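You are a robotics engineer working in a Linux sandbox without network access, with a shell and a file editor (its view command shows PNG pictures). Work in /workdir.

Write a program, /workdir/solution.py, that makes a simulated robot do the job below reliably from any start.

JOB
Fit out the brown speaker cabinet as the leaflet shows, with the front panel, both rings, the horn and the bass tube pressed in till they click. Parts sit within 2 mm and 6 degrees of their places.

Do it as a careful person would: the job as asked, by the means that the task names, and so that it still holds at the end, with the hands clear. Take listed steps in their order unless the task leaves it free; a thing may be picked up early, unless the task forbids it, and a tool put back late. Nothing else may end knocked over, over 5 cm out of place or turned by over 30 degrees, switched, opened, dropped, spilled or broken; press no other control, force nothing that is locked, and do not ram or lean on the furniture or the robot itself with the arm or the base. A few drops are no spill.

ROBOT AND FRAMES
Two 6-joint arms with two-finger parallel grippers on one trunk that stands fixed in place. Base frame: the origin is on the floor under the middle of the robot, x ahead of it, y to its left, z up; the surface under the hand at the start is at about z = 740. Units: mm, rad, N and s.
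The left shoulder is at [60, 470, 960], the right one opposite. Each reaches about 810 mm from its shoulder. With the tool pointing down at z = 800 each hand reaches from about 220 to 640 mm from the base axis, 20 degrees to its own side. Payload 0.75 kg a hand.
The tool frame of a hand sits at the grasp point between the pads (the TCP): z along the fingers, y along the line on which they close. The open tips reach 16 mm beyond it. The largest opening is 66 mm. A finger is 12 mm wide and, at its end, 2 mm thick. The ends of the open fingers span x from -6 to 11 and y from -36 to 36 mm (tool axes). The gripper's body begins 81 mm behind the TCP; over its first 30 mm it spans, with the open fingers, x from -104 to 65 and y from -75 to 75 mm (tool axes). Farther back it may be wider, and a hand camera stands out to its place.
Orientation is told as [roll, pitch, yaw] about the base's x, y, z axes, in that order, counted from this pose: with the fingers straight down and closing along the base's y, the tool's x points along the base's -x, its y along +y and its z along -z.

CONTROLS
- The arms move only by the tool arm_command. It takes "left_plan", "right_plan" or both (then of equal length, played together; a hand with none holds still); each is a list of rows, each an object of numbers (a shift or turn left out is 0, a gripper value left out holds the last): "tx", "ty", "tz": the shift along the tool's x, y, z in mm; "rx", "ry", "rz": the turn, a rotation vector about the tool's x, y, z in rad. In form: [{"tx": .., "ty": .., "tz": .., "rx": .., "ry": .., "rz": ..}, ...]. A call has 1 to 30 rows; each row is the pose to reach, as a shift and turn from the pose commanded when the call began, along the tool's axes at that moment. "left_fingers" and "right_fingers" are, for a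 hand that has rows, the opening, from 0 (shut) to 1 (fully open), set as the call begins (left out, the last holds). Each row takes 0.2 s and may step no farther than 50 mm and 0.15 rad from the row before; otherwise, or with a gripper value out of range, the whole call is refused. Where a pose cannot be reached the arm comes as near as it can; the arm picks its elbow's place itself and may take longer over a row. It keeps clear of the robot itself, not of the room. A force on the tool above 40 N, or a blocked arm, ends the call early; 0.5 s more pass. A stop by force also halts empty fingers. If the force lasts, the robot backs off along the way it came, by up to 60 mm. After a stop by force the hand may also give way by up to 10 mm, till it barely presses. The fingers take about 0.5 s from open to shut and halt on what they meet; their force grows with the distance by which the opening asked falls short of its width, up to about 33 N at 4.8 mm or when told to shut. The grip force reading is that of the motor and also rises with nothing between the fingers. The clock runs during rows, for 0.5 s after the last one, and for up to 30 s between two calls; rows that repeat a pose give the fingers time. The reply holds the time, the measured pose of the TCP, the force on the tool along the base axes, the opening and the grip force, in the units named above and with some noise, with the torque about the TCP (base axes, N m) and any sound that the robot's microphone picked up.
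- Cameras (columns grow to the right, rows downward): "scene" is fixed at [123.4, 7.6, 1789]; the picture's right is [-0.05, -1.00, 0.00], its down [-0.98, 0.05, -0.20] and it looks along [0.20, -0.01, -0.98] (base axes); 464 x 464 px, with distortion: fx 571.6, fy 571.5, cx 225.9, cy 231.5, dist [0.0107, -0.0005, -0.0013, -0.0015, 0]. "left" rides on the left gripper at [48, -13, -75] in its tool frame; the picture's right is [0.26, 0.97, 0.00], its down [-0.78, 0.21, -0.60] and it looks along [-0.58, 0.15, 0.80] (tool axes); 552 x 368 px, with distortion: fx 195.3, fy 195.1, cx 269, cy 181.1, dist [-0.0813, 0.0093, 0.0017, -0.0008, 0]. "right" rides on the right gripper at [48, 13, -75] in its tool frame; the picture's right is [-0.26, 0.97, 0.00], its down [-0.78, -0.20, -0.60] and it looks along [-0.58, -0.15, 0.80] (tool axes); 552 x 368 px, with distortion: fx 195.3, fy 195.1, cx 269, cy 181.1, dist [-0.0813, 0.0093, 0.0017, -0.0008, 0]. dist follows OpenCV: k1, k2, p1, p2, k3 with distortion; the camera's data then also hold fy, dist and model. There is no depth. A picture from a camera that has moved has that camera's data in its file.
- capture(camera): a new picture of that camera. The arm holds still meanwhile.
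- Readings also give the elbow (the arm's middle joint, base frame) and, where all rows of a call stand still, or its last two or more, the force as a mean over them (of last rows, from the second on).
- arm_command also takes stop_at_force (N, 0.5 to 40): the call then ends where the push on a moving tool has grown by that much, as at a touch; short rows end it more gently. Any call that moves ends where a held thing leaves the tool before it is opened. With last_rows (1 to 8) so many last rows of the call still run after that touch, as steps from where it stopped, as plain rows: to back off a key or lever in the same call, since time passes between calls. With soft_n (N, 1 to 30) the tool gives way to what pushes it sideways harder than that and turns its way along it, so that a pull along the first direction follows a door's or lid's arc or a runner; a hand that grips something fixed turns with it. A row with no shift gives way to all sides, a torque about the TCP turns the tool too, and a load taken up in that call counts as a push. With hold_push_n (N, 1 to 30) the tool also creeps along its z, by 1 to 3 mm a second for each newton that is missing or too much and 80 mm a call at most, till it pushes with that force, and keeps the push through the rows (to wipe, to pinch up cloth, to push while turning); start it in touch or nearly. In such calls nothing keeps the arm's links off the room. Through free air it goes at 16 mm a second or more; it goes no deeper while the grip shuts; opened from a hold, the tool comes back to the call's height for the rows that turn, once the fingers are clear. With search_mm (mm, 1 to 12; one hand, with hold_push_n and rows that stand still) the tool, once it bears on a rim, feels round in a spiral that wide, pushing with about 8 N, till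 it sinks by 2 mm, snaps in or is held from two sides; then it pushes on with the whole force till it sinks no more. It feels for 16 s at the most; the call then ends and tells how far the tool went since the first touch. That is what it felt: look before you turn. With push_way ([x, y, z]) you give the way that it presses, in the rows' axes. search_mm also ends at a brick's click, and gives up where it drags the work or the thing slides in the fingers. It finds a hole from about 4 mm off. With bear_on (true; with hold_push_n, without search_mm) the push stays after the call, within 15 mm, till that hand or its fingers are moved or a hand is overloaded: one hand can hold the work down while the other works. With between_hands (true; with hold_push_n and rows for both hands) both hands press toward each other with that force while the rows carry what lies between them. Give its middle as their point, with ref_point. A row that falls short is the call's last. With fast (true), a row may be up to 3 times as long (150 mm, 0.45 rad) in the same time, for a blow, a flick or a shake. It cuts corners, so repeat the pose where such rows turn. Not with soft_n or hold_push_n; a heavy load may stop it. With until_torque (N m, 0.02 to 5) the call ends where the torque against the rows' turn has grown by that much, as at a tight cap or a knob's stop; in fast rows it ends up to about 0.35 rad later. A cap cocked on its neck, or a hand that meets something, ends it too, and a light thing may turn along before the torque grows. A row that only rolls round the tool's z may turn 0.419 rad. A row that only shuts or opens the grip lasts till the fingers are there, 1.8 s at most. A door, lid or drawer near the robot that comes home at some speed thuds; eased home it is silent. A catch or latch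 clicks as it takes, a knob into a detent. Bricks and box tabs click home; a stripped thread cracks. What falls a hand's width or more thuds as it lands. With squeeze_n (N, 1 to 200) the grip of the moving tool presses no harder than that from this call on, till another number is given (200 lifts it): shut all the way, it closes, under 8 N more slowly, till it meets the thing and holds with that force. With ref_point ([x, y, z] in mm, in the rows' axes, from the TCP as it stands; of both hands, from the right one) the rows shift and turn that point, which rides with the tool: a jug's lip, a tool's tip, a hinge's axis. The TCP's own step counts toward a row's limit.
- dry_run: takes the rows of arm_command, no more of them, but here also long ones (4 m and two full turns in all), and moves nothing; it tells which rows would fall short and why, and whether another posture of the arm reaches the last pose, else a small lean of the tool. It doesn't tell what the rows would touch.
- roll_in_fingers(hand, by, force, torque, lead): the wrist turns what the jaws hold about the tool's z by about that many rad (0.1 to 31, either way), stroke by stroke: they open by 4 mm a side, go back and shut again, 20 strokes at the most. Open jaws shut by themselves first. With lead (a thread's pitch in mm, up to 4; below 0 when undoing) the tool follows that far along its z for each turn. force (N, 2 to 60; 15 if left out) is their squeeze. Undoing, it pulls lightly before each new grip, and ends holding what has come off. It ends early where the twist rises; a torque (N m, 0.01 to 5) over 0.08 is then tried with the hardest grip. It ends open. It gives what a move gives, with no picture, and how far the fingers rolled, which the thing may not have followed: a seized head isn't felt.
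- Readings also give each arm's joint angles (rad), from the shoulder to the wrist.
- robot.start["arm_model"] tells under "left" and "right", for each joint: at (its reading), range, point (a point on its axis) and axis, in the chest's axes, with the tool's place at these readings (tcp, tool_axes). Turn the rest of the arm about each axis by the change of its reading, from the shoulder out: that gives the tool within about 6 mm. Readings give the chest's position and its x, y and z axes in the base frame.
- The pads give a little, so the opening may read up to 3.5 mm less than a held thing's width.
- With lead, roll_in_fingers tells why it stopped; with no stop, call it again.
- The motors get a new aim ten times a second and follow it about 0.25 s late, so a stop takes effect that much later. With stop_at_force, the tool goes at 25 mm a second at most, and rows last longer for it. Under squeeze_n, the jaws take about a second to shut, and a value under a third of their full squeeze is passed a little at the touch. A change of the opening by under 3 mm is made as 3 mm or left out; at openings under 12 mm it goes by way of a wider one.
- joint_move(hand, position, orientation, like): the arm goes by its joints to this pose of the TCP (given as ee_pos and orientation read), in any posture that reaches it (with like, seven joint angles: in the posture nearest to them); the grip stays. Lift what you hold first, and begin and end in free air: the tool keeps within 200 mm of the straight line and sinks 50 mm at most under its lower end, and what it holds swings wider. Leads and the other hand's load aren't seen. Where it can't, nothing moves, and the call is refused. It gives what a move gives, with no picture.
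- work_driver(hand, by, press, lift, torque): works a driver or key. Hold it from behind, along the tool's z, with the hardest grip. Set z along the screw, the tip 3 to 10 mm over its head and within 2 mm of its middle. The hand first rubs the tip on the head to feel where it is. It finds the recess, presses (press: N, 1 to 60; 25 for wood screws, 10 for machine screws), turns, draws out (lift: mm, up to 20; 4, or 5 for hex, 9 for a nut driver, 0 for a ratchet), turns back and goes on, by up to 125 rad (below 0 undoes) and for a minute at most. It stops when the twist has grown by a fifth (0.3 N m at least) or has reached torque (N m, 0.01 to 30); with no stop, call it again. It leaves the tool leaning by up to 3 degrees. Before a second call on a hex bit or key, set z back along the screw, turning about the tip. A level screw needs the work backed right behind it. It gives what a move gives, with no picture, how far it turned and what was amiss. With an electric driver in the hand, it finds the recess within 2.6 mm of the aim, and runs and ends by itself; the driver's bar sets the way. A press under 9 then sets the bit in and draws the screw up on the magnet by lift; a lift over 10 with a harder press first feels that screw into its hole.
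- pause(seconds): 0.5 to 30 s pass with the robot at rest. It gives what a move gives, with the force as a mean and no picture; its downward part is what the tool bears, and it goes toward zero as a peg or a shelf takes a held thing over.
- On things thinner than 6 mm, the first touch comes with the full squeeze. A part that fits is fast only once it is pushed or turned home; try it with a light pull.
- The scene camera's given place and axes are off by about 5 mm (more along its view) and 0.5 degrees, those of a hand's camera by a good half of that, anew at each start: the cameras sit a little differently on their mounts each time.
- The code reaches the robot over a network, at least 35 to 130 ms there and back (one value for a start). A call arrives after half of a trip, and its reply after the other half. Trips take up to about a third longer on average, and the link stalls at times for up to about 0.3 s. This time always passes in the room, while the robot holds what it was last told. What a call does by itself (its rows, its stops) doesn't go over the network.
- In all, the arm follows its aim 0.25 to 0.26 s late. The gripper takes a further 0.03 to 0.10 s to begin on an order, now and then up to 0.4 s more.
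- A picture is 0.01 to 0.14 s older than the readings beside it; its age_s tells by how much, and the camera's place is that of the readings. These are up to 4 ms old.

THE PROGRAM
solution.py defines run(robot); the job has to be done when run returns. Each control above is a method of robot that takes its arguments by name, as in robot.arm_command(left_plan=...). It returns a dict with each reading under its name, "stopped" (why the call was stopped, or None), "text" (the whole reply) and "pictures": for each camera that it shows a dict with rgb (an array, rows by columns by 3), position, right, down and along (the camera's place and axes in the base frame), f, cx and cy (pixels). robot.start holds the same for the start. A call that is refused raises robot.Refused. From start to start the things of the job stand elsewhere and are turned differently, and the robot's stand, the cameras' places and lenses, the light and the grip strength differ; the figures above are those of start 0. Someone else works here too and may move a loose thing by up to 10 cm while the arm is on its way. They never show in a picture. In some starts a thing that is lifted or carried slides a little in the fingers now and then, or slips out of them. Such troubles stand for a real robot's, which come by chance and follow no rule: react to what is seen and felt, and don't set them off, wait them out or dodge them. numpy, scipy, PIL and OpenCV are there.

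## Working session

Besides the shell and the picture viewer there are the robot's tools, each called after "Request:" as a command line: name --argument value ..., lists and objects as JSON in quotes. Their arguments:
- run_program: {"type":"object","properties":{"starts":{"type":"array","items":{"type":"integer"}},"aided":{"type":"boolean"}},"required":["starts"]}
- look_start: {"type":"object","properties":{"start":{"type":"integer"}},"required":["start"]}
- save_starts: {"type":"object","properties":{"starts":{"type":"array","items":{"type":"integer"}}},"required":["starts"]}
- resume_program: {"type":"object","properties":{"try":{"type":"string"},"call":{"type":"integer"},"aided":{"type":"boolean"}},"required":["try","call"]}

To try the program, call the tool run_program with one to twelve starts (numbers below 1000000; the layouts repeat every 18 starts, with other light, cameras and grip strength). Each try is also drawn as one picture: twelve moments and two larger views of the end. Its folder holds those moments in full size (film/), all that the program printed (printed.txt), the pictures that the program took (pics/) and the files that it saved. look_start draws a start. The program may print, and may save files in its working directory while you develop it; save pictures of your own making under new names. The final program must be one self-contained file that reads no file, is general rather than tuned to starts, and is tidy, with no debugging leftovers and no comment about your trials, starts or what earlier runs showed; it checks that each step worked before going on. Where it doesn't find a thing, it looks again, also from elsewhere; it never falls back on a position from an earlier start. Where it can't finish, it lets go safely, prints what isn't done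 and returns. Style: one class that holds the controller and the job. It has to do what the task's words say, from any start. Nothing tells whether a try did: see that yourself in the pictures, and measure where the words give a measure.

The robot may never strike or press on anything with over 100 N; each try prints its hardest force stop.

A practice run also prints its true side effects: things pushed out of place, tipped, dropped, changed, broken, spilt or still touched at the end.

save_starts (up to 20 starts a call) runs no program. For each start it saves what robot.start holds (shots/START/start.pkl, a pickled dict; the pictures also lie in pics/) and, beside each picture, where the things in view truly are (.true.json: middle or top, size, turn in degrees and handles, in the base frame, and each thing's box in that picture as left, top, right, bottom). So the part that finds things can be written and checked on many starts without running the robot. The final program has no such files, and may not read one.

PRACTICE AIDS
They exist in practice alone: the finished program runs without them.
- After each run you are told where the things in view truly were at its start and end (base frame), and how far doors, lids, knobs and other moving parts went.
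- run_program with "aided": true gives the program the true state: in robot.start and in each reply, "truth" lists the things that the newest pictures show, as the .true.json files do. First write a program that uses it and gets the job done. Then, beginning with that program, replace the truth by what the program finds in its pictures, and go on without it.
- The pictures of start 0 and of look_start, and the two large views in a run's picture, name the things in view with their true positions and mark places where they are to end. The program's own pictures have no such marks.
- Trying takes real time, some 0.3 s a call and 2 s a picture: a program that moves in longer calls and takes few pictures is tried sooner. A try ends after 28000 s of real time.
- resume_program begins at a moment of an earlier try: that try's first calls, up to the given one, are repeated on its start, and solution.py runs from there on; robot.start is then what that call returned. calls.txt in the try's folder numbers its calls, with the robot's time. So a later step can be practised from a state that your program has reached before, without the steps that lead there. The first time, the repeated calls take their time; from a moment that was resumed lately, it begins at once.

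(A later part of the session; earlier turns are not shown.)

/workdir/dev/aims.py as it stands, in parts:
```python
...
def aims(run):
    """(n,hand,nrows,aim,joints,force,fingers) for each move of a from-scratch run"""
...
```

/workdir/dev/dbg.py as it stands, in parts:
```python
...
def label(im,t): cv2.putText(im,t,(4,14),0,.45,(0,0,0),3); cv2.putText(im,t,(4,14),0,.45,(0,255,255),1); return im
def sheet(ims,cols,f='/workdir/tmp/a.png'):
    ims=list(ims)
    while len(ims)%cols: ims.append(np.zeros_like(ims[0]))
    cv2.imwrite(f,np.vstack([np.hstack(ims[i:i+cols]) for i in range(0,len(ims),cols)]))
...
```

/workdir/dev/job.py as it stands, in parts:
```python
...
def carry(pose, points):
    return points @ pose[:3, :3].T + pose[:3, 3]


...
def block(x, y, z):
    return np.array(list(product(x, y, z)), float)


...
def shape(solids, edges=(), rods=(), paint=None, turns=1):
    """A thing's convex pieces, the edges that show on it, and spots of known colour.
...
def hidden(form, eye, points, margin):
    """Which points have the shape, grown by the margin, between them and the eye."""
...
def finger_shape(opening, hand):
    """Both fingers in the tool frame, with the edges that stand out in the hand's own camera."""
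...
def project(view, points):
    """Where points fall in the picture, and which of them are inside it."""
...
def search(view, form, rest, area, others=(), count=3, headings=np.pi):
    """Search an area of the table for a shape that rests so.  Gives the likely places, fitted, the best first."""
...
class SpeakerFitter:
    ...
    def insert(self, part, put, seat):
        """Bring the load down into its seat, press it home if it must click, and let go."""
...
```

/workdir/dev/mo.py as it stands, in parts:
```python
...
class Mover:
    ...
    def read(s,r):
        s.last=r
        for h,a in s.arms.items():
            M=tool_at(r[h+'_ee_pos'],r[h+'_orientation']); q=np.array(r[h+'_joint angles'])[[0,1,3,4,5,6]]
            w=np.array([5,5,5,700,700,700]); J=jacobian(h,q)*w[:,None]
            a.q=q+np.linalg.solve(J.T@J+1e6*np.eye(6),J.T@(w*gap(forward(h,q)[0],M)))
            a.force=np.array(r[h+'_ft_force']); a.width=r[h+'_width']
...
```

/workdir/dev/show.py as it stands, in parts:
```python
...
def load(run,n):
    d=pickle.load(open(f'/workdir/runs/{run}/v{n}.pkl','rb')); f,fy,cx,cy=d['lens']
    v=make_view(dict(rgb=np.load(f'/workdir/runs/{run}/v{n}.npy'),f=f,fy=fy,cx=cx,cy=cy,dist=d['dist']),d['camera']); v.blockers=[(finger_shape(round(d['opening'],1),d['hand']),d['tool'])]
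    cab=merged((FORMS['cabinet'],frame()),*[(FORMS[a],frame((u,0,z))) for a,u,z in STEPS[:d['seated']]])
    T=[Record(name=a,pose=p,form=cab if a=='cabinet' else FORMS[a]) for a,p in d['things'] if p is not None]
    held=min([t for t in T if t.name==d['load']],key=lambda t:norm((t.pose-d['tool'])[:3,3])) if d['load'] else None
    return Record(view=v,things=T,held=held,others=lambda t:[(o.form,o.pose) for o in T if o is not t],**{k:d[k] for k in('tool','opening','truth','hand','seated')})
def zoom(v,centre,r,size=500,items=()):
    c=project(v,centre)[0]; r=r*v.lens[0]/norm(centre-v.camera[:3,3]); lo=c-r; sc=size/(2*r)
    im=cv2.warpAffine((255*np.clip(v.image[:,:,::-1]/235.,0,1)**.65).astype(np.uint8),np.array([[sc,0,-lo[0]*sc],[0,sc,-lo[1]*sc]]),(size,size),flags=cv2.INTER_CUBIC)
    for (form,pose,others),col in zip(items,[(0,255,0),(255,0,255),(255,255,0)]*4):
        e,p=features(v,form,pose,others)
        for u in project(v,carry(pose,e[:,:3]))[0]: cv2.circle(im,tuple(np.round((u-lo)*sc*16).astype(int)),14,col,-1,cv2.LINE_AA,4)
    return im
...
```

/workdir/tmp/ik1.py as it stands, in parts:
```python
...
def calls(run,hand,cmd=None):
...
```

```bash
cd /workdir/dev; python3 aims.py 043_start50 226 246 | cut -c1-170; python3 aims.py 043_start50 264 274 | cut -c1-170;  python3 aims.py 043_start50 103 116 | cut -c1-170
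```

```text
226 r r1  daim   1   0   8   5 -11  -5 | dj   0  -1   9   4 -10   0 | lead   6 -31  -0   3  -4  -3 | [-0.6 -0.4 -1.9] [3.8, 2.3, -0.1]
227 r r1  daim   1   0   7   5 -11  -7 | dj   2  -0   0   1  -4   0 | lead   5 -31   7   6 -12 -10 | [-0.2  1.1  0.4] [3.3, 1.7, -1.1]
228 r r1  daim   0   0   9   5 -11  -7 | dj   2   0  17   6 -22 -17 | lead   3 -31  -1   5  -1  -1 | [-1.5 -0.7 -4.7] [3.7, 2.1, -0.6]
230 r r1  daim   0   0   6   1 -13  -3 | dj   0  -1   8  10 -14  -9 | lead   3 -31  -3  -4  -0   5 | [ 0.5  0.4 -1.1] [3.7, 2.5, -1.0]
231 r r1  daim -17  47 -45  -0  37  -8 | dj  -9  23 -25  -3  31  -7 | lead  -4  -6 -23  -1   6   4 | [ 2.1 -1.6 -5.3] [-3.5, -2.7, 0.2]
232 r r1  daim  10   8  -4   7  -3   0 | dj   0   9  -7   3   4   2 | lead   6  -7 -21   3  -1   2 | [ 0.1  0.9 -2.3] [-4.2, -2.3, 1.0]
233 r r1  daim   0  15  -9   0  -0  -3 | dj  -0  14 -10   4  -1  -4 | lead   6  -5 -20  -1  -0   3 | [ 1.5  1.4 -4.1] [-4.0, -4.5, 3.3]
234 r r1  daim  -1   9  -3  -0  -0  -6 | dj   0   4  -7   0   5  -3 | lead   5  -0 -15  -1  -5  -0 | [0.5 1.1 0. ] [-5.1, -5.4, 5.8]
235 r r1  daim   3  -3  35  11 -28 -10 | dj   1   0  13  13 -26 -11 | lead   7  -4   7  -3  -7   1 | [ 0.9  0.4 -2.7] [0.1, -2.6, 10.2]
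236 r r1  daim  -1   1   2   0  -2  -6 | dj   0  -2   4   0  -4   0 | lead   6  -1   5  -4  -5  -5 | [-0.1 -0.4 -0.3] [0.7, -2.0, 9.9]
237 r r1  daim   1   4   0  -0  -4  -1 | dj  -0   0  -0  -0  -0  -0 | lead   7   3   5  -3  -9  -6 | [ 0.1 -0.1  0. ] [-0.6, -4.2, 10.8]
238 r r1  daim   0   4   1   8  -4  -3 | dj   3  13   7  -2 -12  -7 | lead   4  -6  -0   6  -0  -2 | [-1.8 -0.7 -8.6] [1.0, 0.4, 2.5]
239 r r1  daim   0  12   4   7 -14 -10 | dj   1   8   4   9 -13  -9 | lead   3  -2  -1   4  -2  -4 | [-0.1  0.4 -4.8] [0.0, -1.0, 5.1]
240 r r1  daim -10   6   1   8  -4 -10 | dj  -1   3   1   7  -3 -13 | lead  -6   0  -1   6  -2  -0 | [ 0.3  0.1 -1.3] [-1.5, -1.8, 6.6]
241 r r1  daim   0   6   2   5  -6  -7 | dj  -1   3   1   6  -3  -5 | lead  -5   4   0   5  -5  -2 | [ 0.4  0.1 -1.2] [-2.3, -2.5, 10.1]
242 r r1  daim  -0   6   1   5  -6  -7 | dj   0   7  -0   7  -6  -0 | lead  -5   3   2   3  -5  -9 | [ 0.3  0.6 -3. ] [-2.2, -0.6, 8.2]
243 r r1  daim  -0   2   0   2  -2  -2 | dj  -0   1   0   2  -1  -3 | lead  -5   4   2   3  -6  -8 | [ 0.  -0.1 -0.4] [-1.0, -1.2, 8.7]
244 r r1  daim   0   5   1   4  -4  -5 | dj   1   4   0   4  -4  -5 | lead  -6   5   3   3  -7  -8 | [-0.1  0.4 -2. ] [-1.8, 0.4, 8.2]
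245 r r5  daim   1 -82 -36 -39  50  59 | dj  -2 -41 -11 -36  35  43 | lead  -3 -37 -22   1   8   8 | [ 1.6 -0.9 21.9] [-0.1, -0.5, -1.7]
246 r r5  daim  -2 -37 -17 -33  41  43 | dj   0 -34 -26 -32  49  47 | lead  -5 -40 -14  -0  -0   4 | [ 1.   1.1 22.8] [0.1, 0.4, -2.8]
[0.59 0.64 1.4  0.07 1.09 0.64]
265 r r1  daim   0   0   4   0  -2  -7 | dj   0  -1   3   2  -5  -3 | lead  -5 -31  -4  -3  -0   1 | [ 0.  -0.1 -0.4] [3.1, 3.5, -1.5]
266 r r1  daim  -3  49 -54 -19  43  23 | dj   0  24 -35 -28  37  23 | lead  -8  -6 -23   6   6   1 | [ 0.7  0.3 -4.9] [-5.2, -3.0, 0.2]
267 r r1  daim  -0   7  -7   0   1   5 | dj  -1   7  -5   3   3   1 | lead  -7  -6 -24   3   4   5 | [ 0.4  0.6 -2. ] [-3.6, -2.8, 0.6]
268 r r1  daim  -2  15  -4  13   0 -21 | dj  -4  12  -4  17   2 -16 | lead  -5  -3 -24  -1   1  -0 | [ 0.5  0.3 -3.6] [-4.8, -3.1, 2.8]
269 r r1  daim   0   8  -0   7 -12  -9 | dj  -1   6  -8   6   1  -5 | lead  -4  -1 -16   0 -11  -5 | [ 1.9  1.5 -0.6] [-6.0, -5.8, 5.2]
270 r r1  daim  14  -3  34   6 -22  -9 | dj  -1   1  22  12 -35 -11 | lead  11  -5  -3  -6   1  -3 | [ 0.7 -1.9 -5.7] [2.9, -0.9, 7.1]
271 r r1  daim  -1   7   4   0  -9 -13 | dj   1  -1   4   1  -7 -18 | lead   9   2  -3  -6  -0   2 | [ 0.2  0.  -0.6] [0.1, -2.2, 7.3]
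272 r r1  daim   1   5   0  12  -4  -0 | dj  -0   1   0   3  -2  -2 | lead  10   7  -3   3  -3   4 | [ 0.2  0.3 -0.3] [-1.6, -2.6, 9.1]
273 r r1  daim   0   4   1  -0  -4  -6 | dj   0   2   0   7  -5  -0 | lead  10   9  -2  -4  -1  -2 | [ 0.5  0.8 -0.7] [-2.4, -5.2, 11.5]
274 r r5  daim  -4 -81 -37 -25  49  51 | dj   4 -32 -25 -29  48  42 | lead   3 -40 -13  -1  -0   7 | [-0.4  2.7 22.2] [-0.3, -1.3, -2.2]
[0.59 0.64 1.4  0.07 1.09 0.64]
103 l r1  daim   0  -0   3   2  -4  -2 | dj   0  -1   4  -0  -5  -1 | lead   5 -36  -8  -0  -3  -6 | [ 0.   0.  -0.7] [3.9, -6.9, -0.1]
104 l r1  daim   0  -0  20  -0 -24  -2 | dj  -0  -2  21   4 -26 -11 | lead   6 -34  -9  -4  -1   3 | [ 0.1  0.2 -4.6] [3.6, -6.9, -0.9]
105 l r1  daim -11  63 -72   2  58  12 | dj  -1  35 -55  -3  49   7 | lead  -5  -6 -26   1   7   7 | [ 0.1 -0.7 -5.2] [-3.5, 4.8, -1.2]
106 l r1  daim   1  11  -4  -0   0   0 | dj  -1   9  -7   4   4  -0 | lead  -3  -5 -22  -3   3   8 | [ 0.1  0.1 -3.3] [-3.4, 5.2, 1.2]
107 l r1  daim   0  10  -8   1  -0  -2 | dj  -1  12  -8   0  -1   0 | lead  -2  -7 -23  -1   4   6 | [ 1.  -0.4 -4.9] [-2.3, 5.3, 0.7]
108 l r1  daim   8   5   0  -1 -20   0 | dj   1  15 -18  -0  -0   2 | lead   6 -17  -5  -2 -16   4 | [ 0.8 -2.6 -2.9] [-3.1, 7.9, 0.9]
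109 l r1  daim   0  13   0  -1  12  -0 | dj   1   8  -1  -4  -4   2 | lead   4 -11  -4   2  -1   2 | [-0.1  0.  -4.5] [-0.4, 0.5, 0.8]
110 l r1  daim   0   8   0  -2  -5   0 | dj   1  13  -7  -3   5   3 | lead   4 -17   3   2 -11  -1 | [-0.7  1.  -6.3] [-2.1, 5.4, 1.7]
111 l r1  daim  -9   0  14   8 -24 -16 | dj  -0   3  12   3 -24  -9 | lead  -5 -20   5   7 -10  -9 | [ 0.8 -0.9 -4.9] [1.1, -1.4, 1.4]
112 l r1  daim  -0  -0   7   1 -12  -2 | dj  -0   3   4   4  -9  -5 | lead  -5 -23   8   4 -13  -5 | [ 0.  -0.6 -2.4] [0.5, -2.7, 0.6]
113 l r1  daim  -0   0   1   0  -4  -1 | dj  -0   0   5   1  -7  -1 | lead  -5 -23   4   4 -10  -5 | [ 0.1  0.3 -1.5] [0.9, -3.9, 1.4]
114 l r1  daim   0  -0  11   1 -14  -2 | dj  -0   0   0   2  -4  -2 | lead  -4 -23  14   3 -20  -5 | [ 0.3 -0.5 -0.1] [-0.1, -0.7, 1.9]
115 l r1  daim   0   0   7   1  -9  -1 | dj   0  -0   4   1  -5  -2 | lead  -4 -23  16   3 -24  -4 | [ 0.   0.  -1.1] [-0.4, -0.9, 1.7]
116 l r5  daim   1 -43 -53  -8  75  18 | dj   0 -28 -19  -7  49  12 | lead  -4 -38 -18   2   2   2 | [-0.6  1.  21.1] [1.6, -3.4, -2.0]
[0.59 0.64 1.4  0.07 1.09 0.64]
```

```bash
cd /workdir/dev; cat show.py; R=70 python3 show.py 043_start50 176 229 264 276 126 92
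```

```text
from dbg import *
import sys
def load(run,n):
    d=pickle.load(open(f'/workdir/runs/{run}/v{n}.pkl','rb')); f,fy,cx,cy=d['lens']
    v=make_view(dict(rgb=np.load(f'/workdir/runs/{run}/v{n}.npy'),f=f,fy=fy,cx=cx,cy=cy,dist=d['dist']),d['camera']); v.blockers=[(finger_shape(round(d['opening'],1),d['hand']),d['tool'])]
    cab=merged((FORMS['cabinet'],frame()),*[(FORMS[a],frame((u,0,z))) for a,u,z in STEPS[:d['seated']]])
    T=[Record(name=a,pose=p,form=cab if a=='cabinet' else FORMS[a]) for a,p in d['things'] if p is not None]
    held=min([t for t in T if t.name==d['load']],key=lambda t:norm((t.pose-d['tool'])[:3,3])) if d['load'] else None
    return Record(view=v,things=T,held=held,others=lambda t:[(o.form,o.pose) for o in T if o is not t],**{k:d[k] for k in('tool','opening','truth','hand','seated')})
def zoom(v,centre,r,size=500,items=()):
    c=project(v,centre)[0]; r=r*v.lens[0]/norm(centre-v.camera[:3,3]); lo=c-r; sc=size/(2*r)
    im=cv2.warpAffine((255*np.clip(v.image[:,:,::-1]/235.,0,1)**.65).astype(np.uint8),np.array([[sc,0,-lo[0]*sc],[0,sc,-lo[1]*sc]]),(size,size),flags=cv2.INTER_CUBIC)
    for (form,pose,others),col in zip(items,[(0,255,0),(255,0,255),(255,255,0)]*4):
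        e,p=features(v,form,pose,others)
        for u in project(v,carry(pose,e[:,:3]))[0]: cv2.circle(im,tuple(np.round((u-lo)*sc*16).astype(int)),14,col,-1,cv2.LINE_AA,4)
    return im
if __name__=='__main__':
    ims=[]; R=float(os.environ.get('R',60)) if (os:=__import__('os')) else 0
    for a in sys.argv[1:]:
        if 'start' in a: run=a; continue
        raw=a.endswith('r'); n=int(a.rstrip('r')); d=load(run,n); cab=d.things[0]
        items=[] if raw else [(t.form,t.pose,d.others(t)) for t in ([d.held] if d.held else [])+[cab]]
        ims.append(label(zoom(d.view,carry(d.tool,np.array([0,0,28.])),R,460,items),f'{run[4:]} {n}'))
    sheet(ims,min(len(ims),3)); print('drawn')
drawn
```

View /workdir/tmp/a.png

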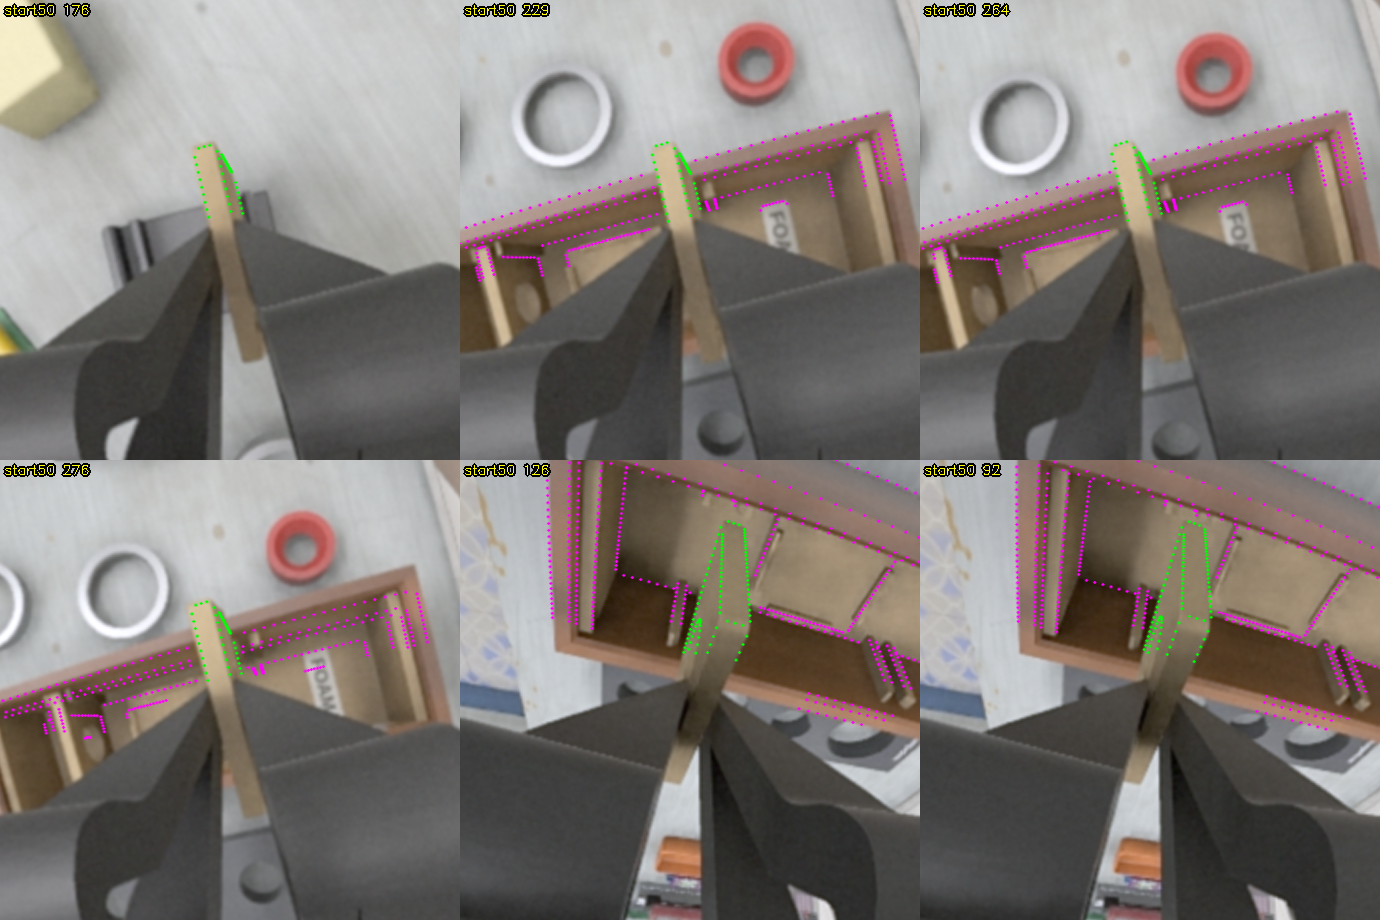

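```bash
cd /workdir/dev; cat dbg.py | head -40; cat > ../tmp/sl.py <<'E'
import sys; sys.path.insert(0,'/workdir/dev')
from aims import *
import glob,os,re
KEY={'green crossover board':'board','foam block':'foam','cabinet brace':'brace','woofer':'woofer','tweeter':'tweeter','grey front panel':'panel','silver trim ring':'ring','red tweeter horn':'horn','black bass tube':'tube'}
for r in sorted(glob.glob('/workdir/runs/043_start*')):
    run=os.path.basename(r)
    if not os.path.exists(r+'/calls.pkl'): continue
    L=open(r+'/log.txt').read().split('\n'); A={a.n:a for a in aims(run)}
    for i,l in enumerate(L):
        if ' shut ' in l and 'load' in L[i+1] and float(re.search(r'w([\d.]+)',l)[1])<7:
            n=int(l.split()[0]); m=int(L[i+1].split()[0]); z=re.search(r'z\[(\d+), (\d+)',L[i+1]); b=[k for k in A if k<m][-1]
            print(run,n,'jolt',(A[n].p-A[[k for k in A if k<n][-1]].p).round(1),'hand rise',(A[b].p-A[n].p).round(1),'part rise',(int(z[1])+int(z[2]))/2-768.5,re.search(r'q\S+ \[.*?\]',L[i+1])[0],'F',A[n].F)
E
python3 ../tmp/sl.py
```

```text
import pickle,json,glob,time
from job import *
np.set_printoptions(precision=2,suppress=True,linewidth=200)
def campose(c): return frame(c['position'],Rotation.from_matrix(np.c_[c['right'],c['down'],c['along']]).as_matrix())
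def toolof(r,h): return frame(r[h+'_ee_pos'],Rotation.from_euler('xyz',r[h+'_orientation']).as_matrix()@STRAIGHT_DOWN)
def overlay(view,items,size=560,pad=14,whole=False):
    """items: (form,pose,others)"""
    D=[]
    for form,pose,others in items:
        e,p=features(view,form,pose,others); D.append(project(view,carry(pose,e[:,:3]))[0])
    A=np.vstack(D)
    if whole or not len(A): lo=np.zeros(2); hi=np.array(view.image.shape[1::-1])
    else: lo=A.min(0)-pad;hi=A.max(0)+pad
    sc=size/max(hi-lo); M=np.array([[sc,0,-lo[0]*sc],[0,sc,-lo[1]*sc]])
    im=cv2.warpAffine((255*np.clip(view.image[:,:,::-1]/235.,0,1)**.7).astype(np.uint8),M,(size,size),flags=cv2.INTER_CUBIC)
    for d,col in zip(D,[(0,255,0),(255,0,255),(255,255,0),(0,0,255),(0,160,255)]*9):
        for u in d: cv2.circle(im,tuple(np.round((u-lo)*sc*16).astype(int)),12,col,-1,cv2.LINE_AA,4)
    return im
def label(im,t): cv2.putText(im,t,(4,14),0,.45,(0,0,0),3); cv2.putText(im,t,(4,14),0,.45,(0,255,255),1); return im
def sheet(ims,cols,f='/workdir/tmp/a.png'):
    ims=list(ims)
    while len(ims)%cols: ims.append(np.zeros_like(ims[0]))
    cv2.imwrite(f,np.vstack([np.hstack(ims[i:i+cols]) for i in range(0,len(ims),cols)]))
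def truth(s):
    T={}
    for c in('scene','left','right'):
        for t in json.load(open(f'/workdir/shots/{s}/pics/000_{c}.true.json'))['things']: T[(t['name'],tuple(t['centre']))]=t
    return list(T.values())
def start(s): return pickle.load(open(f'/workdir/shots/{s}/start.pkl','rb'))
class Spy:
    """logs every call"""
    def __init__(s,robot): s._r=robot; s.start=robot.start; s.Refused=robot.Refused; s.calls=[]; s.base=0
    def __getattr__(s,name):
        def f(**kw):
            try: r=getattr(s._r,name)(**kw)
            except s.Refused as e: print('REFUSED',name,e); s.calls.append((name,kw,dict(text=str(e)))); raise
            s.calls.append((name,kw,{k:v for k,v in r.items() if k!='pictures'}))
            if name in('arm_command','joint_move'):
                x=[l for l in r['text'].split('\n') if not l.startswith(('left_','right_','clock','chest','left joints','right joints'))]
                if x or r['stopped']: print(f"[{len(s.calls)+s.base}]",r['stopped'] or '',' | '.join(x)[:300])Traceback (most recent call last):
  File "/workdir/dev/../tmp/sl.py", line 12, in <module>
    print(run,n,'jolt',(A[n].p-A[[k for k in A if k<n][-1]].p).round(1),'hand rise',(A[b].p-A[n].p).round(1),'part rise',(int(z[1])+int(z[2]))/2-768.5,re.search(r'q\S+ \[.*?\]',L[i+1])[0],'F',A[n].F)
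                                                                                                                              ~^^^
TypeError: 'NoneType' object is not subscriptable
```

```bash
cd /workdir/dev; sed -i "s/if ' shut ' in l and 'load' in L\[i+1\]/if ' shut ' in l and ' z[' in L[i+1] and 'load' in L[i+1]/" ../tmp/sl.py; python3 ../tmp/sl.py
```

```text
Traceback (most recent call last):
  File "/workdir/dev/../tmp/sl.py", line 12, in <module>
    print(run,n,'jolt',(A[n].p-A[[k for k in A if k<n][-1]].p).round(1),'hand rise',(A[b].p-A[n].p).round(1),'part rise',(int(z[1])+int(z[2]))/2-768.5,re.search(r'q\S+ \[.*?\]',L[i+1])[0],'F',A[n].F)
                                                                                                                              ~^^^
TypeError: 'NoneType' object is not subscriptable
```

```bash
cd /workdir/dev; grep -A1 " shut " ../runs/043_start37/log.txt | head -4; sed -i 's/z\\\[(\\d+), (\\d+)/z\\[([\\d.]+), ([\\d.]+)/; s/(int(z\[1\])+int(z\[2\]))/(float(z[1])+float(z[2]))/' ../tmp/sl.py; python3 ../tmp/sl.py
```

```text
  72   214s   shut w5.5 26.0
  74   216s   load SLID q45/88 [0.0 1.3 0.7][-2.6 0.0 -0.8] w5.5 T[456.0 37.0 784.0] y-91.0 t1 z[760.0, 808.0]
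--
 104   259s   shut w5.5 25.8
043_start37 72 jolt [-0.1  0.3 -0.4] hand rise [-2.7 -2.6 15.1] part rise 15.5 q45/88 [0.0 1.3 0.7] F [-6.4, -5.4, 0.6]
043_start37 104 jolt [0.6 0.3 0. ] hand rise [-0.1 -0.1 24.6] part rise 20.0 q63/83 [-0.3 -0.5 0.5] F [-0.7, -2.4, 3.4]
043_start37 180 jolt [-0.2  0.8  0. ] hand rise [ 0.  -0.1 22.6] part rise 17.5 q79/87 [-0.3 -0.2 3.6] F [-0.9, -3.0, 2.7]
043_start41 77 jolt [-0.4  0.  -0.1] hand rise [-1.2  0.2 18.3] part rise 18.0 q57/73 [3.0 -0.0 3.5] F [-1.8, -1.0, 1.4]
043_start42 71 jolt [-0.1  0.2 -0.5] hand rise [ 0.3  0.7 24.9] part rise 25.0 q48/80 [0.4 -0.7 1.0] F [2.7, -3.1, 4.9]
043_start42 104 jolt [-0.5 -0.5 -0.2] hand rise [-1.9 -2.5 18.6] part rise 13.5 q49/78 [0.1 -0.7 3.1] F [-1.3, -2.1, 1.4]
043_start42 182 jolt [ 0.1 -0.3 -0.2] hand rise [-0.8 -1.1 20.4] part rise 15.5 q64/80 [-0.4 -0.1 4.6] F [-1.9, -1.4, 1.8]
043_start43 74 jolt [-1.1 -0.3 -0.9] hand rise [-2.4  1.1 19.3] part rise 19.0 q75/86 [-1.0 0.2 2.2] F [-2.3, 2.5, 3.4]
043_start43 150 jolt [ 0.3  0.3 -0.3] hand rise [-0.9 -2.8 16.1] part rise 11.5 q76/90 [-0.6 -0.3 -0.4] F [1.9, 0.5, 5.7]
043_start44 92 jolt [-0.1 -0.9  0.4] hand rise [ 0.3  1.1 21.5] part rise 22.0 q50/69/64/55/46/66/45/48 [0.8 -0.2 1.9] F [-2.8, 1.6, 0.6]
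043_start46 71 jolt [-0.2  0.  -0.2] hand rise [ 1.3  0.4 25.2] part rise 25.0 q80/84 [0.2 0.1 -0.4] F [-3.7, 1.9, 1.9]
043_start49 75 jolt [ 0.4  0.1 -0.7] hand rise [-1.4  1.  19.5] part rise 20.0 q77/84 [-0.0 0.0 2.4] F [2.1, -1.4, 2.7]
043_start49 121 jolt [ 1.4 -0.8  0.5] hand rise [ 1.3 -0.1 27.2] part rise 27.5 q63/79 [-0.8 0.5 1.0] F [0.7, -0.5, 1.7]
043_start50 72 jolt [ 0.  -0.4 -0.1] hand rise [ 0.4 -0.5 30.2] part rise 30.0 q82/84 [0.0 0.1 -0.2] F [-0.1, 0.1, 2.3]
043_start50 174 jolt [0.8 0.6 0.3] hand rise [ 0.  -0.1 19.5] part rise 20.0 q95 [0.3 -0.0 -0.0] F [-0.3, 0.0, 0.7]
```

```bash
cd /workdir/dev; cat > ../tmp/fm.py <<'E'
import sys; sys.path.insert(0,'/workdir/dev')
from show import *
def fs(opening,sections):
    solids=[]
    for side in(1,-1):
        rims=[np.array([(far,i1,z),(near,i2,z),(far,o1,z),(near,o2,z)]) for z,far,near,i1,i2,o1,o2 in sections]
        solids+=[(np.vstack(rims[k:k+2])+Y*opening/2)*[1,side,1] for k in range(len(rims)-1)]
    return shape(solids)
NEW=eval(sys.argv[1])
def mask(v,form,tool,lo,sc,size,margin):
    u=np.stack(np.meshgrid(np.arange(0,size,2.),np.arange(0,size,2.)),-1).reshape(-1,2)/sc+lo
    fx,fy,cx,cy=v.lens; p=cv2.undistortPoints(u[:,None],np.array([[fx,0,cx],[0,fy,cy],[0,0,1]]),np.array(v.distortion))[:,0]
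    P=carry(inv(tool)@v.camera,np.c_[p,np.ones(len(p))]*200); eye=(inv(tool)@v.camera)[:3,3]
    return cv2.resize(hidden(form,eye,P,margin).reshape(size//2,size//2).astype(np.uint8),(size,size),interpolation=cv2.INTER_NEAREST)
ims=[]
for a in sys.argv[2:]:
    run,n=a.split(':'); d=load(run,int(n)); v=d.view; centre=carry(d.tool,np.array([-12,0,10.])); R=62; size=460
    im=zoom(v,centre,R,size); c=project(v,centre)[0]; r=R*v.lens[0]/norm(centre-v.camera[:3,3])
    for form,col,mg in((finger_shape(round(d.opening,1),d.hand),(0,0,255),1.2),(fs(d.opening,NEW),(0,255,0),0)):
        m=mask(v,form,d.tool,c-r,size/2/r,size,mg); cv2.drawContours(im,cv2.findContours(m,cv2.RETR_LIST,cv2.CHAIN_APPROX_NONE)[0],-1,col,1)
    ims.append(label(im,a+' %s %.0f'%(d.hand,d.opening)))
sheet(ims,3)
E
python3 ../tmp/fm.py "[(16,-2,8.3,0,0,1.2,1.2),(-18,-14.3,18.2,3.4,3.4,17,17),(-45,-24,27,6.1,6.1,27,27),(-54,-25,37,6.1,6.1,28,28),(-72,-26,37,6.1,6.1,28,28)]" 043_start50:176 043_start50:92 043_start42:246 043_start43:416 043_start43:658 043_start43:753
```

```text
(no output)
```

View /workdir/tmp/a.png

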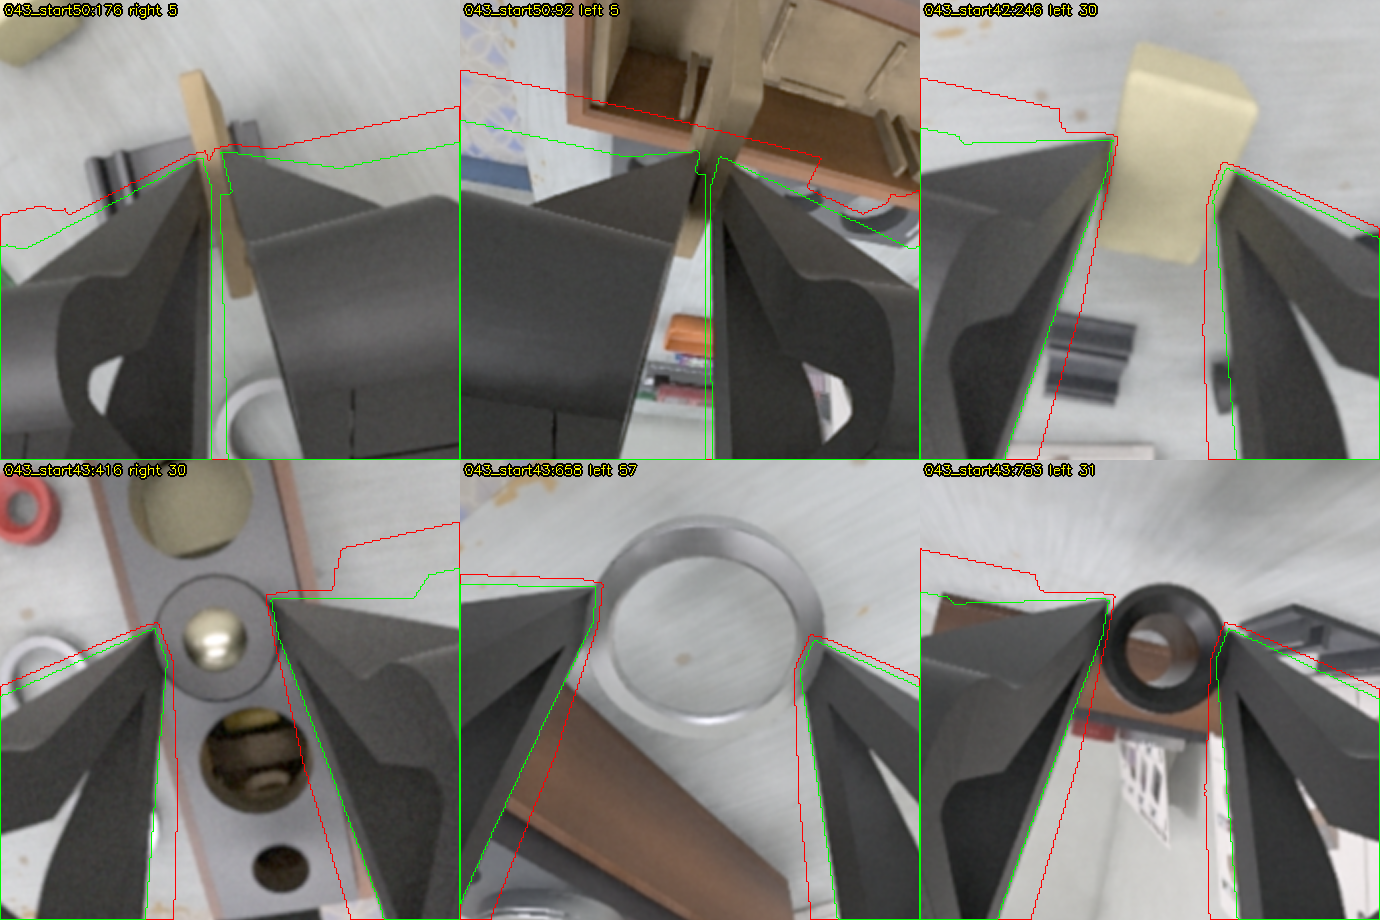

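```bash
cd /workdir/dev; cat > ../tmp/fm2.py <<'E'
import sys,os; sys.path.insert(0,'/workdir/dev')
from show import *
G={}
for run in('043_start50','043_start43','043_start42','043_start49','043_start37'):
    for f in glob.glob(f'/workdir/runs/{run}/v*.pkl'):
        d=pickle.load(open(f,'rb')); G.setdefault((run,d['hand'],round(d['opening'])),[]).append((int(os.path.basename(f)[1:-4]),d))
D=[]; K=np.array([[150,0,330],[0,150,180],[0,0,1.]])
for key,L in G.items():
    L=[x for x in L if norm(inv(x[1]['tool'])@x[1]['camera']-inv(L[-1][1]['tool'])@L[-1][1]['camera'])<1e-3]
    if len(L)<5: continue
    d=L[0][1]; fx,fy,cx,cy=d['lens']; ims=np.array([np.load(f'/workdir/runs/{key[0]}/v{n}.npy').max(2) for n,_ in L]).max(0)
    m1,m2=cv2.initUndistortRectifyMap(np.array([[fx,0,cx],[0,fy,cy],[0,0,1]]),np.array(d['dist']),None,K,(660,380),cv2.CV_32FC1)
    im=cv2.remap(ims,m1,m2,cv2.INTER_LINEAR); ok=(m1>2)&(m1<549)&(m2>2)&(m2<365); ok[:120]=0; ok[:,:150]=0; ok[:,510:]=0; ok[330:]=0
    if key[2]<66 or sum(x[0][2]==66 for x in D)<2: D.append((key,im,ok,inv(d['tool'])@d['camera'],d['opening']))
print([x[0] for x in D])
def solids(p):
    a=[[16,-2,8.3,0,0,p[0],p[0]],[-18,-14.3,18.2,3.4,3.4,p[1],p[2]],[p[3],-2-(16-p[3])*.36,p[4],.1*(16-p[3]),p[5],p[6],p[7]]]
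    R=[np.array([(far,i1,z),(near,i2,z),(far,o1,z),(near,o2,z)]) for z,far,near,i1,i2,o1,o2 in a]
    return [np.vstack(R[:2]),np.vstack(R[1:]),block((p[8],p[9]),(p[10],p[11]),(p[12],p[13]))]
def draw(p,cam,op):
    m=np.zeros((380,660),np.uint8)
    for s in solids(p):
        for side in(1,-1):
            P=carry(inv(cam),(s+Y*op/2)*[1,side,1]); P[:,2]=np.maximum(P[:,2],1); u=(P/P[:,2:])@K.T
            cv2.fillConvexPoly(m,cv2.convexHull((u[:,:2].clip(-3000,3000)*16).astype(np.int32)),1,8,4)
    return m>0
T=[np.clip((110-im.astype(np.float32))/25,-1,1)*ok for _,im,ok,_,_ in D]; T=[np.where(t<0,.6*t,t) for t in T]
def cost(p): return -sum(t[draw(p,cam,op)].sum() for t,(_,_,_,cam,op) in zip(T,D))/len(D)
p=np.array([1.2,17,14,-54,27,7,27,25,-25,35,8,28,-54,-72.]); c=cost(p); rng=np.random.default_rng(0)
for it in range(9000):
    q=p+rng.normal(size=len(p))*(rng.random(len(p))<.25)*rng.choice([.3,1,3]); q[13]=max(q[13],-72); e=cost(q)
    if e<c-1e-3: p,c=q,e
print(p.round(1).tolist(),c)
ims=[]
for key,im,ok,cam,op in sorted(D,key=lambda x:x[4])[::max(len(D)//6,1)][:6]:
    o=cv2.cvtColor(cv2.resize(im,None,fx=2,fy=2),cv2.COLOR_GRAY2BGR); cv2.drawContours(o,cv2.findContours(cv2.resize(draw(p,cam,op).astype(np.uint8),None,fx=2,fy=2),cv2.RETR_LIST,cv2.CHAIN_APPROX_NONE)[0],-1,(0,255,0),1)
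    ims.append(label(o[280:660,330:990].copy(),str(key)))
sheet(ims,2)
E
time python3 ../tmp/fm2.py
```

```text
[('043_start50', 'left', 5), ('043_start50', 'right', 5), ('043_start43', 'right', 58), ('043_start43', 'right', 66), ('043_start43', 'left', 23), ('043_start43', 'left', 66), ('043_start43', 'left', 31), ('043_start43', 'right', 30), ('043_start43', 'right', 5), ('043_start42', 'right', 5), ('043_start49', 'left', 5), ('043_start37', 'right', 18), ('043_start37', 'right', 6), ('043_start37', 'right', 5)]
[-2.7, 26.9, 10.8, -56.9, 18.2, 7.7, 13.1, 39.6, -20.3, 27.1, 8.4, 26.2, -46.7, -72.0] -38317.348
real	0m48.518s
user	0m48.252s
sys	0m0.137s
```

View /workdir/tmp/a.png

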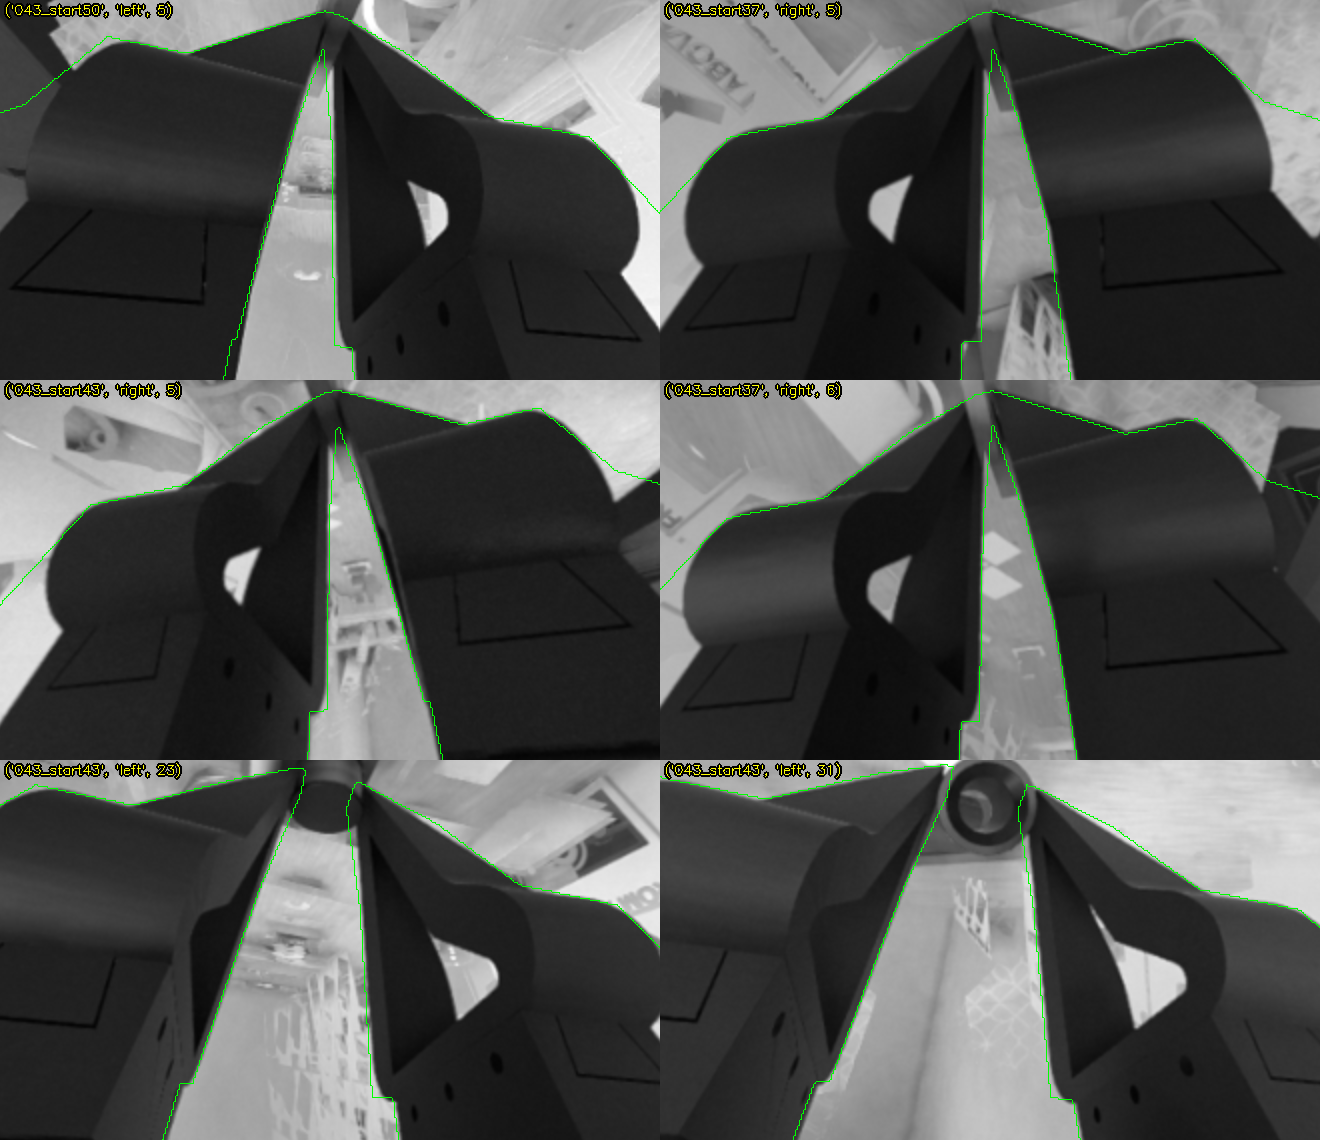

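```bash
cd /workdir/dev; sed -i 's/^    a=\[\[16.*/    a=[[16,-2,8.3,0,0,1.2,1.2],[-18,-14.3,18.2,3.4,3.4,p[1],p[1]],[p[3],-2-(16-p[3])*.36,p[4],.1*(16-p[3]),.1*(16-p[3]),p[6],p[6]]]/; s/range(9000)/range(5000)/; s/^p=np.array(\[1.2.*-72.\]);/p=np.array([1.2,11,11,-57,18.2,7,27,25,-20,27,8.4,26,-47,-72.]);/' ../tmp/fm2.py; python3 ../tmp/fm2.py | tail -1; cat ../tmp/ed.py; python3 - <<'E'
import pickle
d=pickle.load(open('/workdir/runs/043_start50/v229.pkl','rb')); T=d['truth']; print(T if not isinstance(T,dict) else T.keys())
E
```

```text
[-7.0, 10.4, 12.5, -56.9, 20.5, 7.3, 35.9, 29.7, -20.3, 26.5, 8.4, 26.9, -45.9, -72.0] -38258.668
def sub(p,a,b):
    p='/workdir/src/'+p; import glob; p=glob.glob(p+'*')[0]; s=open(p).read()
    assert s.count(a)==1,(p,s.count(a),a[:60]); open(p,'w').write(s.replace(a,b))
def between(p,a,z,b):
    p='/workdir/src/'+p; import glob; p=glob.glob(p+'*')[0]; s=open(p).read()
    i=s.index(a); j=s.index(z,i) if z else len(s); open(p,'w').write(s[:i]+b+s[j:])
[{'name': 'brown speaker cabinet', 'centre': [409.0, -89.0, 771.0], 'size': [76.0, 232.0, 62.0], 'yaw': -92.0, 'tilt': 0, 'foot_top_z': [740.0, 802.0]}, {'name': 'green crossover board', 'centre': [287.0, 138.0, 751.0], 'size': [36.0, 46.0, 22.0], 'yaw': 98.0, 'tilt': 0, 'foot_top_z': [740.0, 762.0]}, {'name': 'foam block', 'centre': [390.0, 233.0, 758.0], 'size': [48.0, 38.0, 36.0], 'yaw': -94.0, 'tilt': 0, 'foot_top_z': [740.0, 776.0]}, {'name': 'cabinet brace', 'centre': [343.0, -86.0, 771.0], 'size': [59.0, 6.0, 47.0], 'yaw': -92.0, 'tilt': 0, 'foot_top_z': [748.0, 795.0]}, {'name': 'cabinet brace', 'centre': [442.0, -90.0, 836.0], 'size': [59.0, 6.0, 47.0], 'yaw': -93.0, 'tilt': 2, 'foot_top_z': [812.0, 861.0]}, {'name': 'woofer', 'centre': [305.0, -369.0, 756.0], 'size': [52.0,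 52.0, 31.0], 'yaw': 167.0, 'tilt': 0, 'foot_top_z': [740.0, 771.0]}, {'name': 'woofer', 'centre': [450.0, -343.0, 756.0], 'size': [52.0, 52.0, 31.0], 'yaw': 180.0, 'tilt': 0, 'foot_top_z': [740.0, 771.0]}, {'name': 'tweeter', 'centre': [531.0, -300.0, 752.0], 'size': [32.0, 32.0, 23.0], 'yaw': -58.0, 'tilt': 0, 'foot_top_z': [740.0, 763.0]}, {'name': 'grey front panel', 'centre': [408.0, -183.0, 748.0], 'size': [59.0, 215.0, 16.0], 'yaw': -90.0, 'tilt': 0, 'foot_top_z': [740.0, 756.0]}, {'name': 'silver trim ring', 'centre': [289.0, 33.0, 745.0], 'size': [59.0, 57.0, 10.0], 'yaw': -87.0, 'tilt': 0, 'foot_top_z': [740.0, 750.0]}, {'name': 'silver trim ring', 'centre': [384.0, 11.0, 745.0], 'size': [59.0, 57.0, 10.0], 'yaw': -58.0, 'tilt': 0, 'foot_top_z': [740.0, 750.0]}, {'name': 'red tweeter horn', 'centre': [492.0, 2.0, 747.0], 'size': [39.0, 39.0, 14.0], 'yaw': -77.0, 'tilt': 0, 'foot_top_z': [740.0, 754.0]}, {'name': 'speaker leaflet', 'centre': [636.0, -109.0, 887.0], 'size': [420.0, 126.0, 293.0], 'yaw': -90.0, 'tilt': 0, 'foot_top_z': [740.0, 1033.0]}, {'name': 'brace stand', 'centre': [402.0, 123.0, 748.0], 'size': [48.0, 76.0, 16.0], 'yaw': -110.0, 'tilt': 0, 'foot_top_z': [740.0, 756.0]}, {'name': 'orange scrap tray', 'centre': [445.0, -450.0, 751.0], 'size': [75.0, 150.0, 22.0], 'yaw': -90.0, 'tilt': 0, 'foot_top_z': [740.0, 762.0]}]
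```

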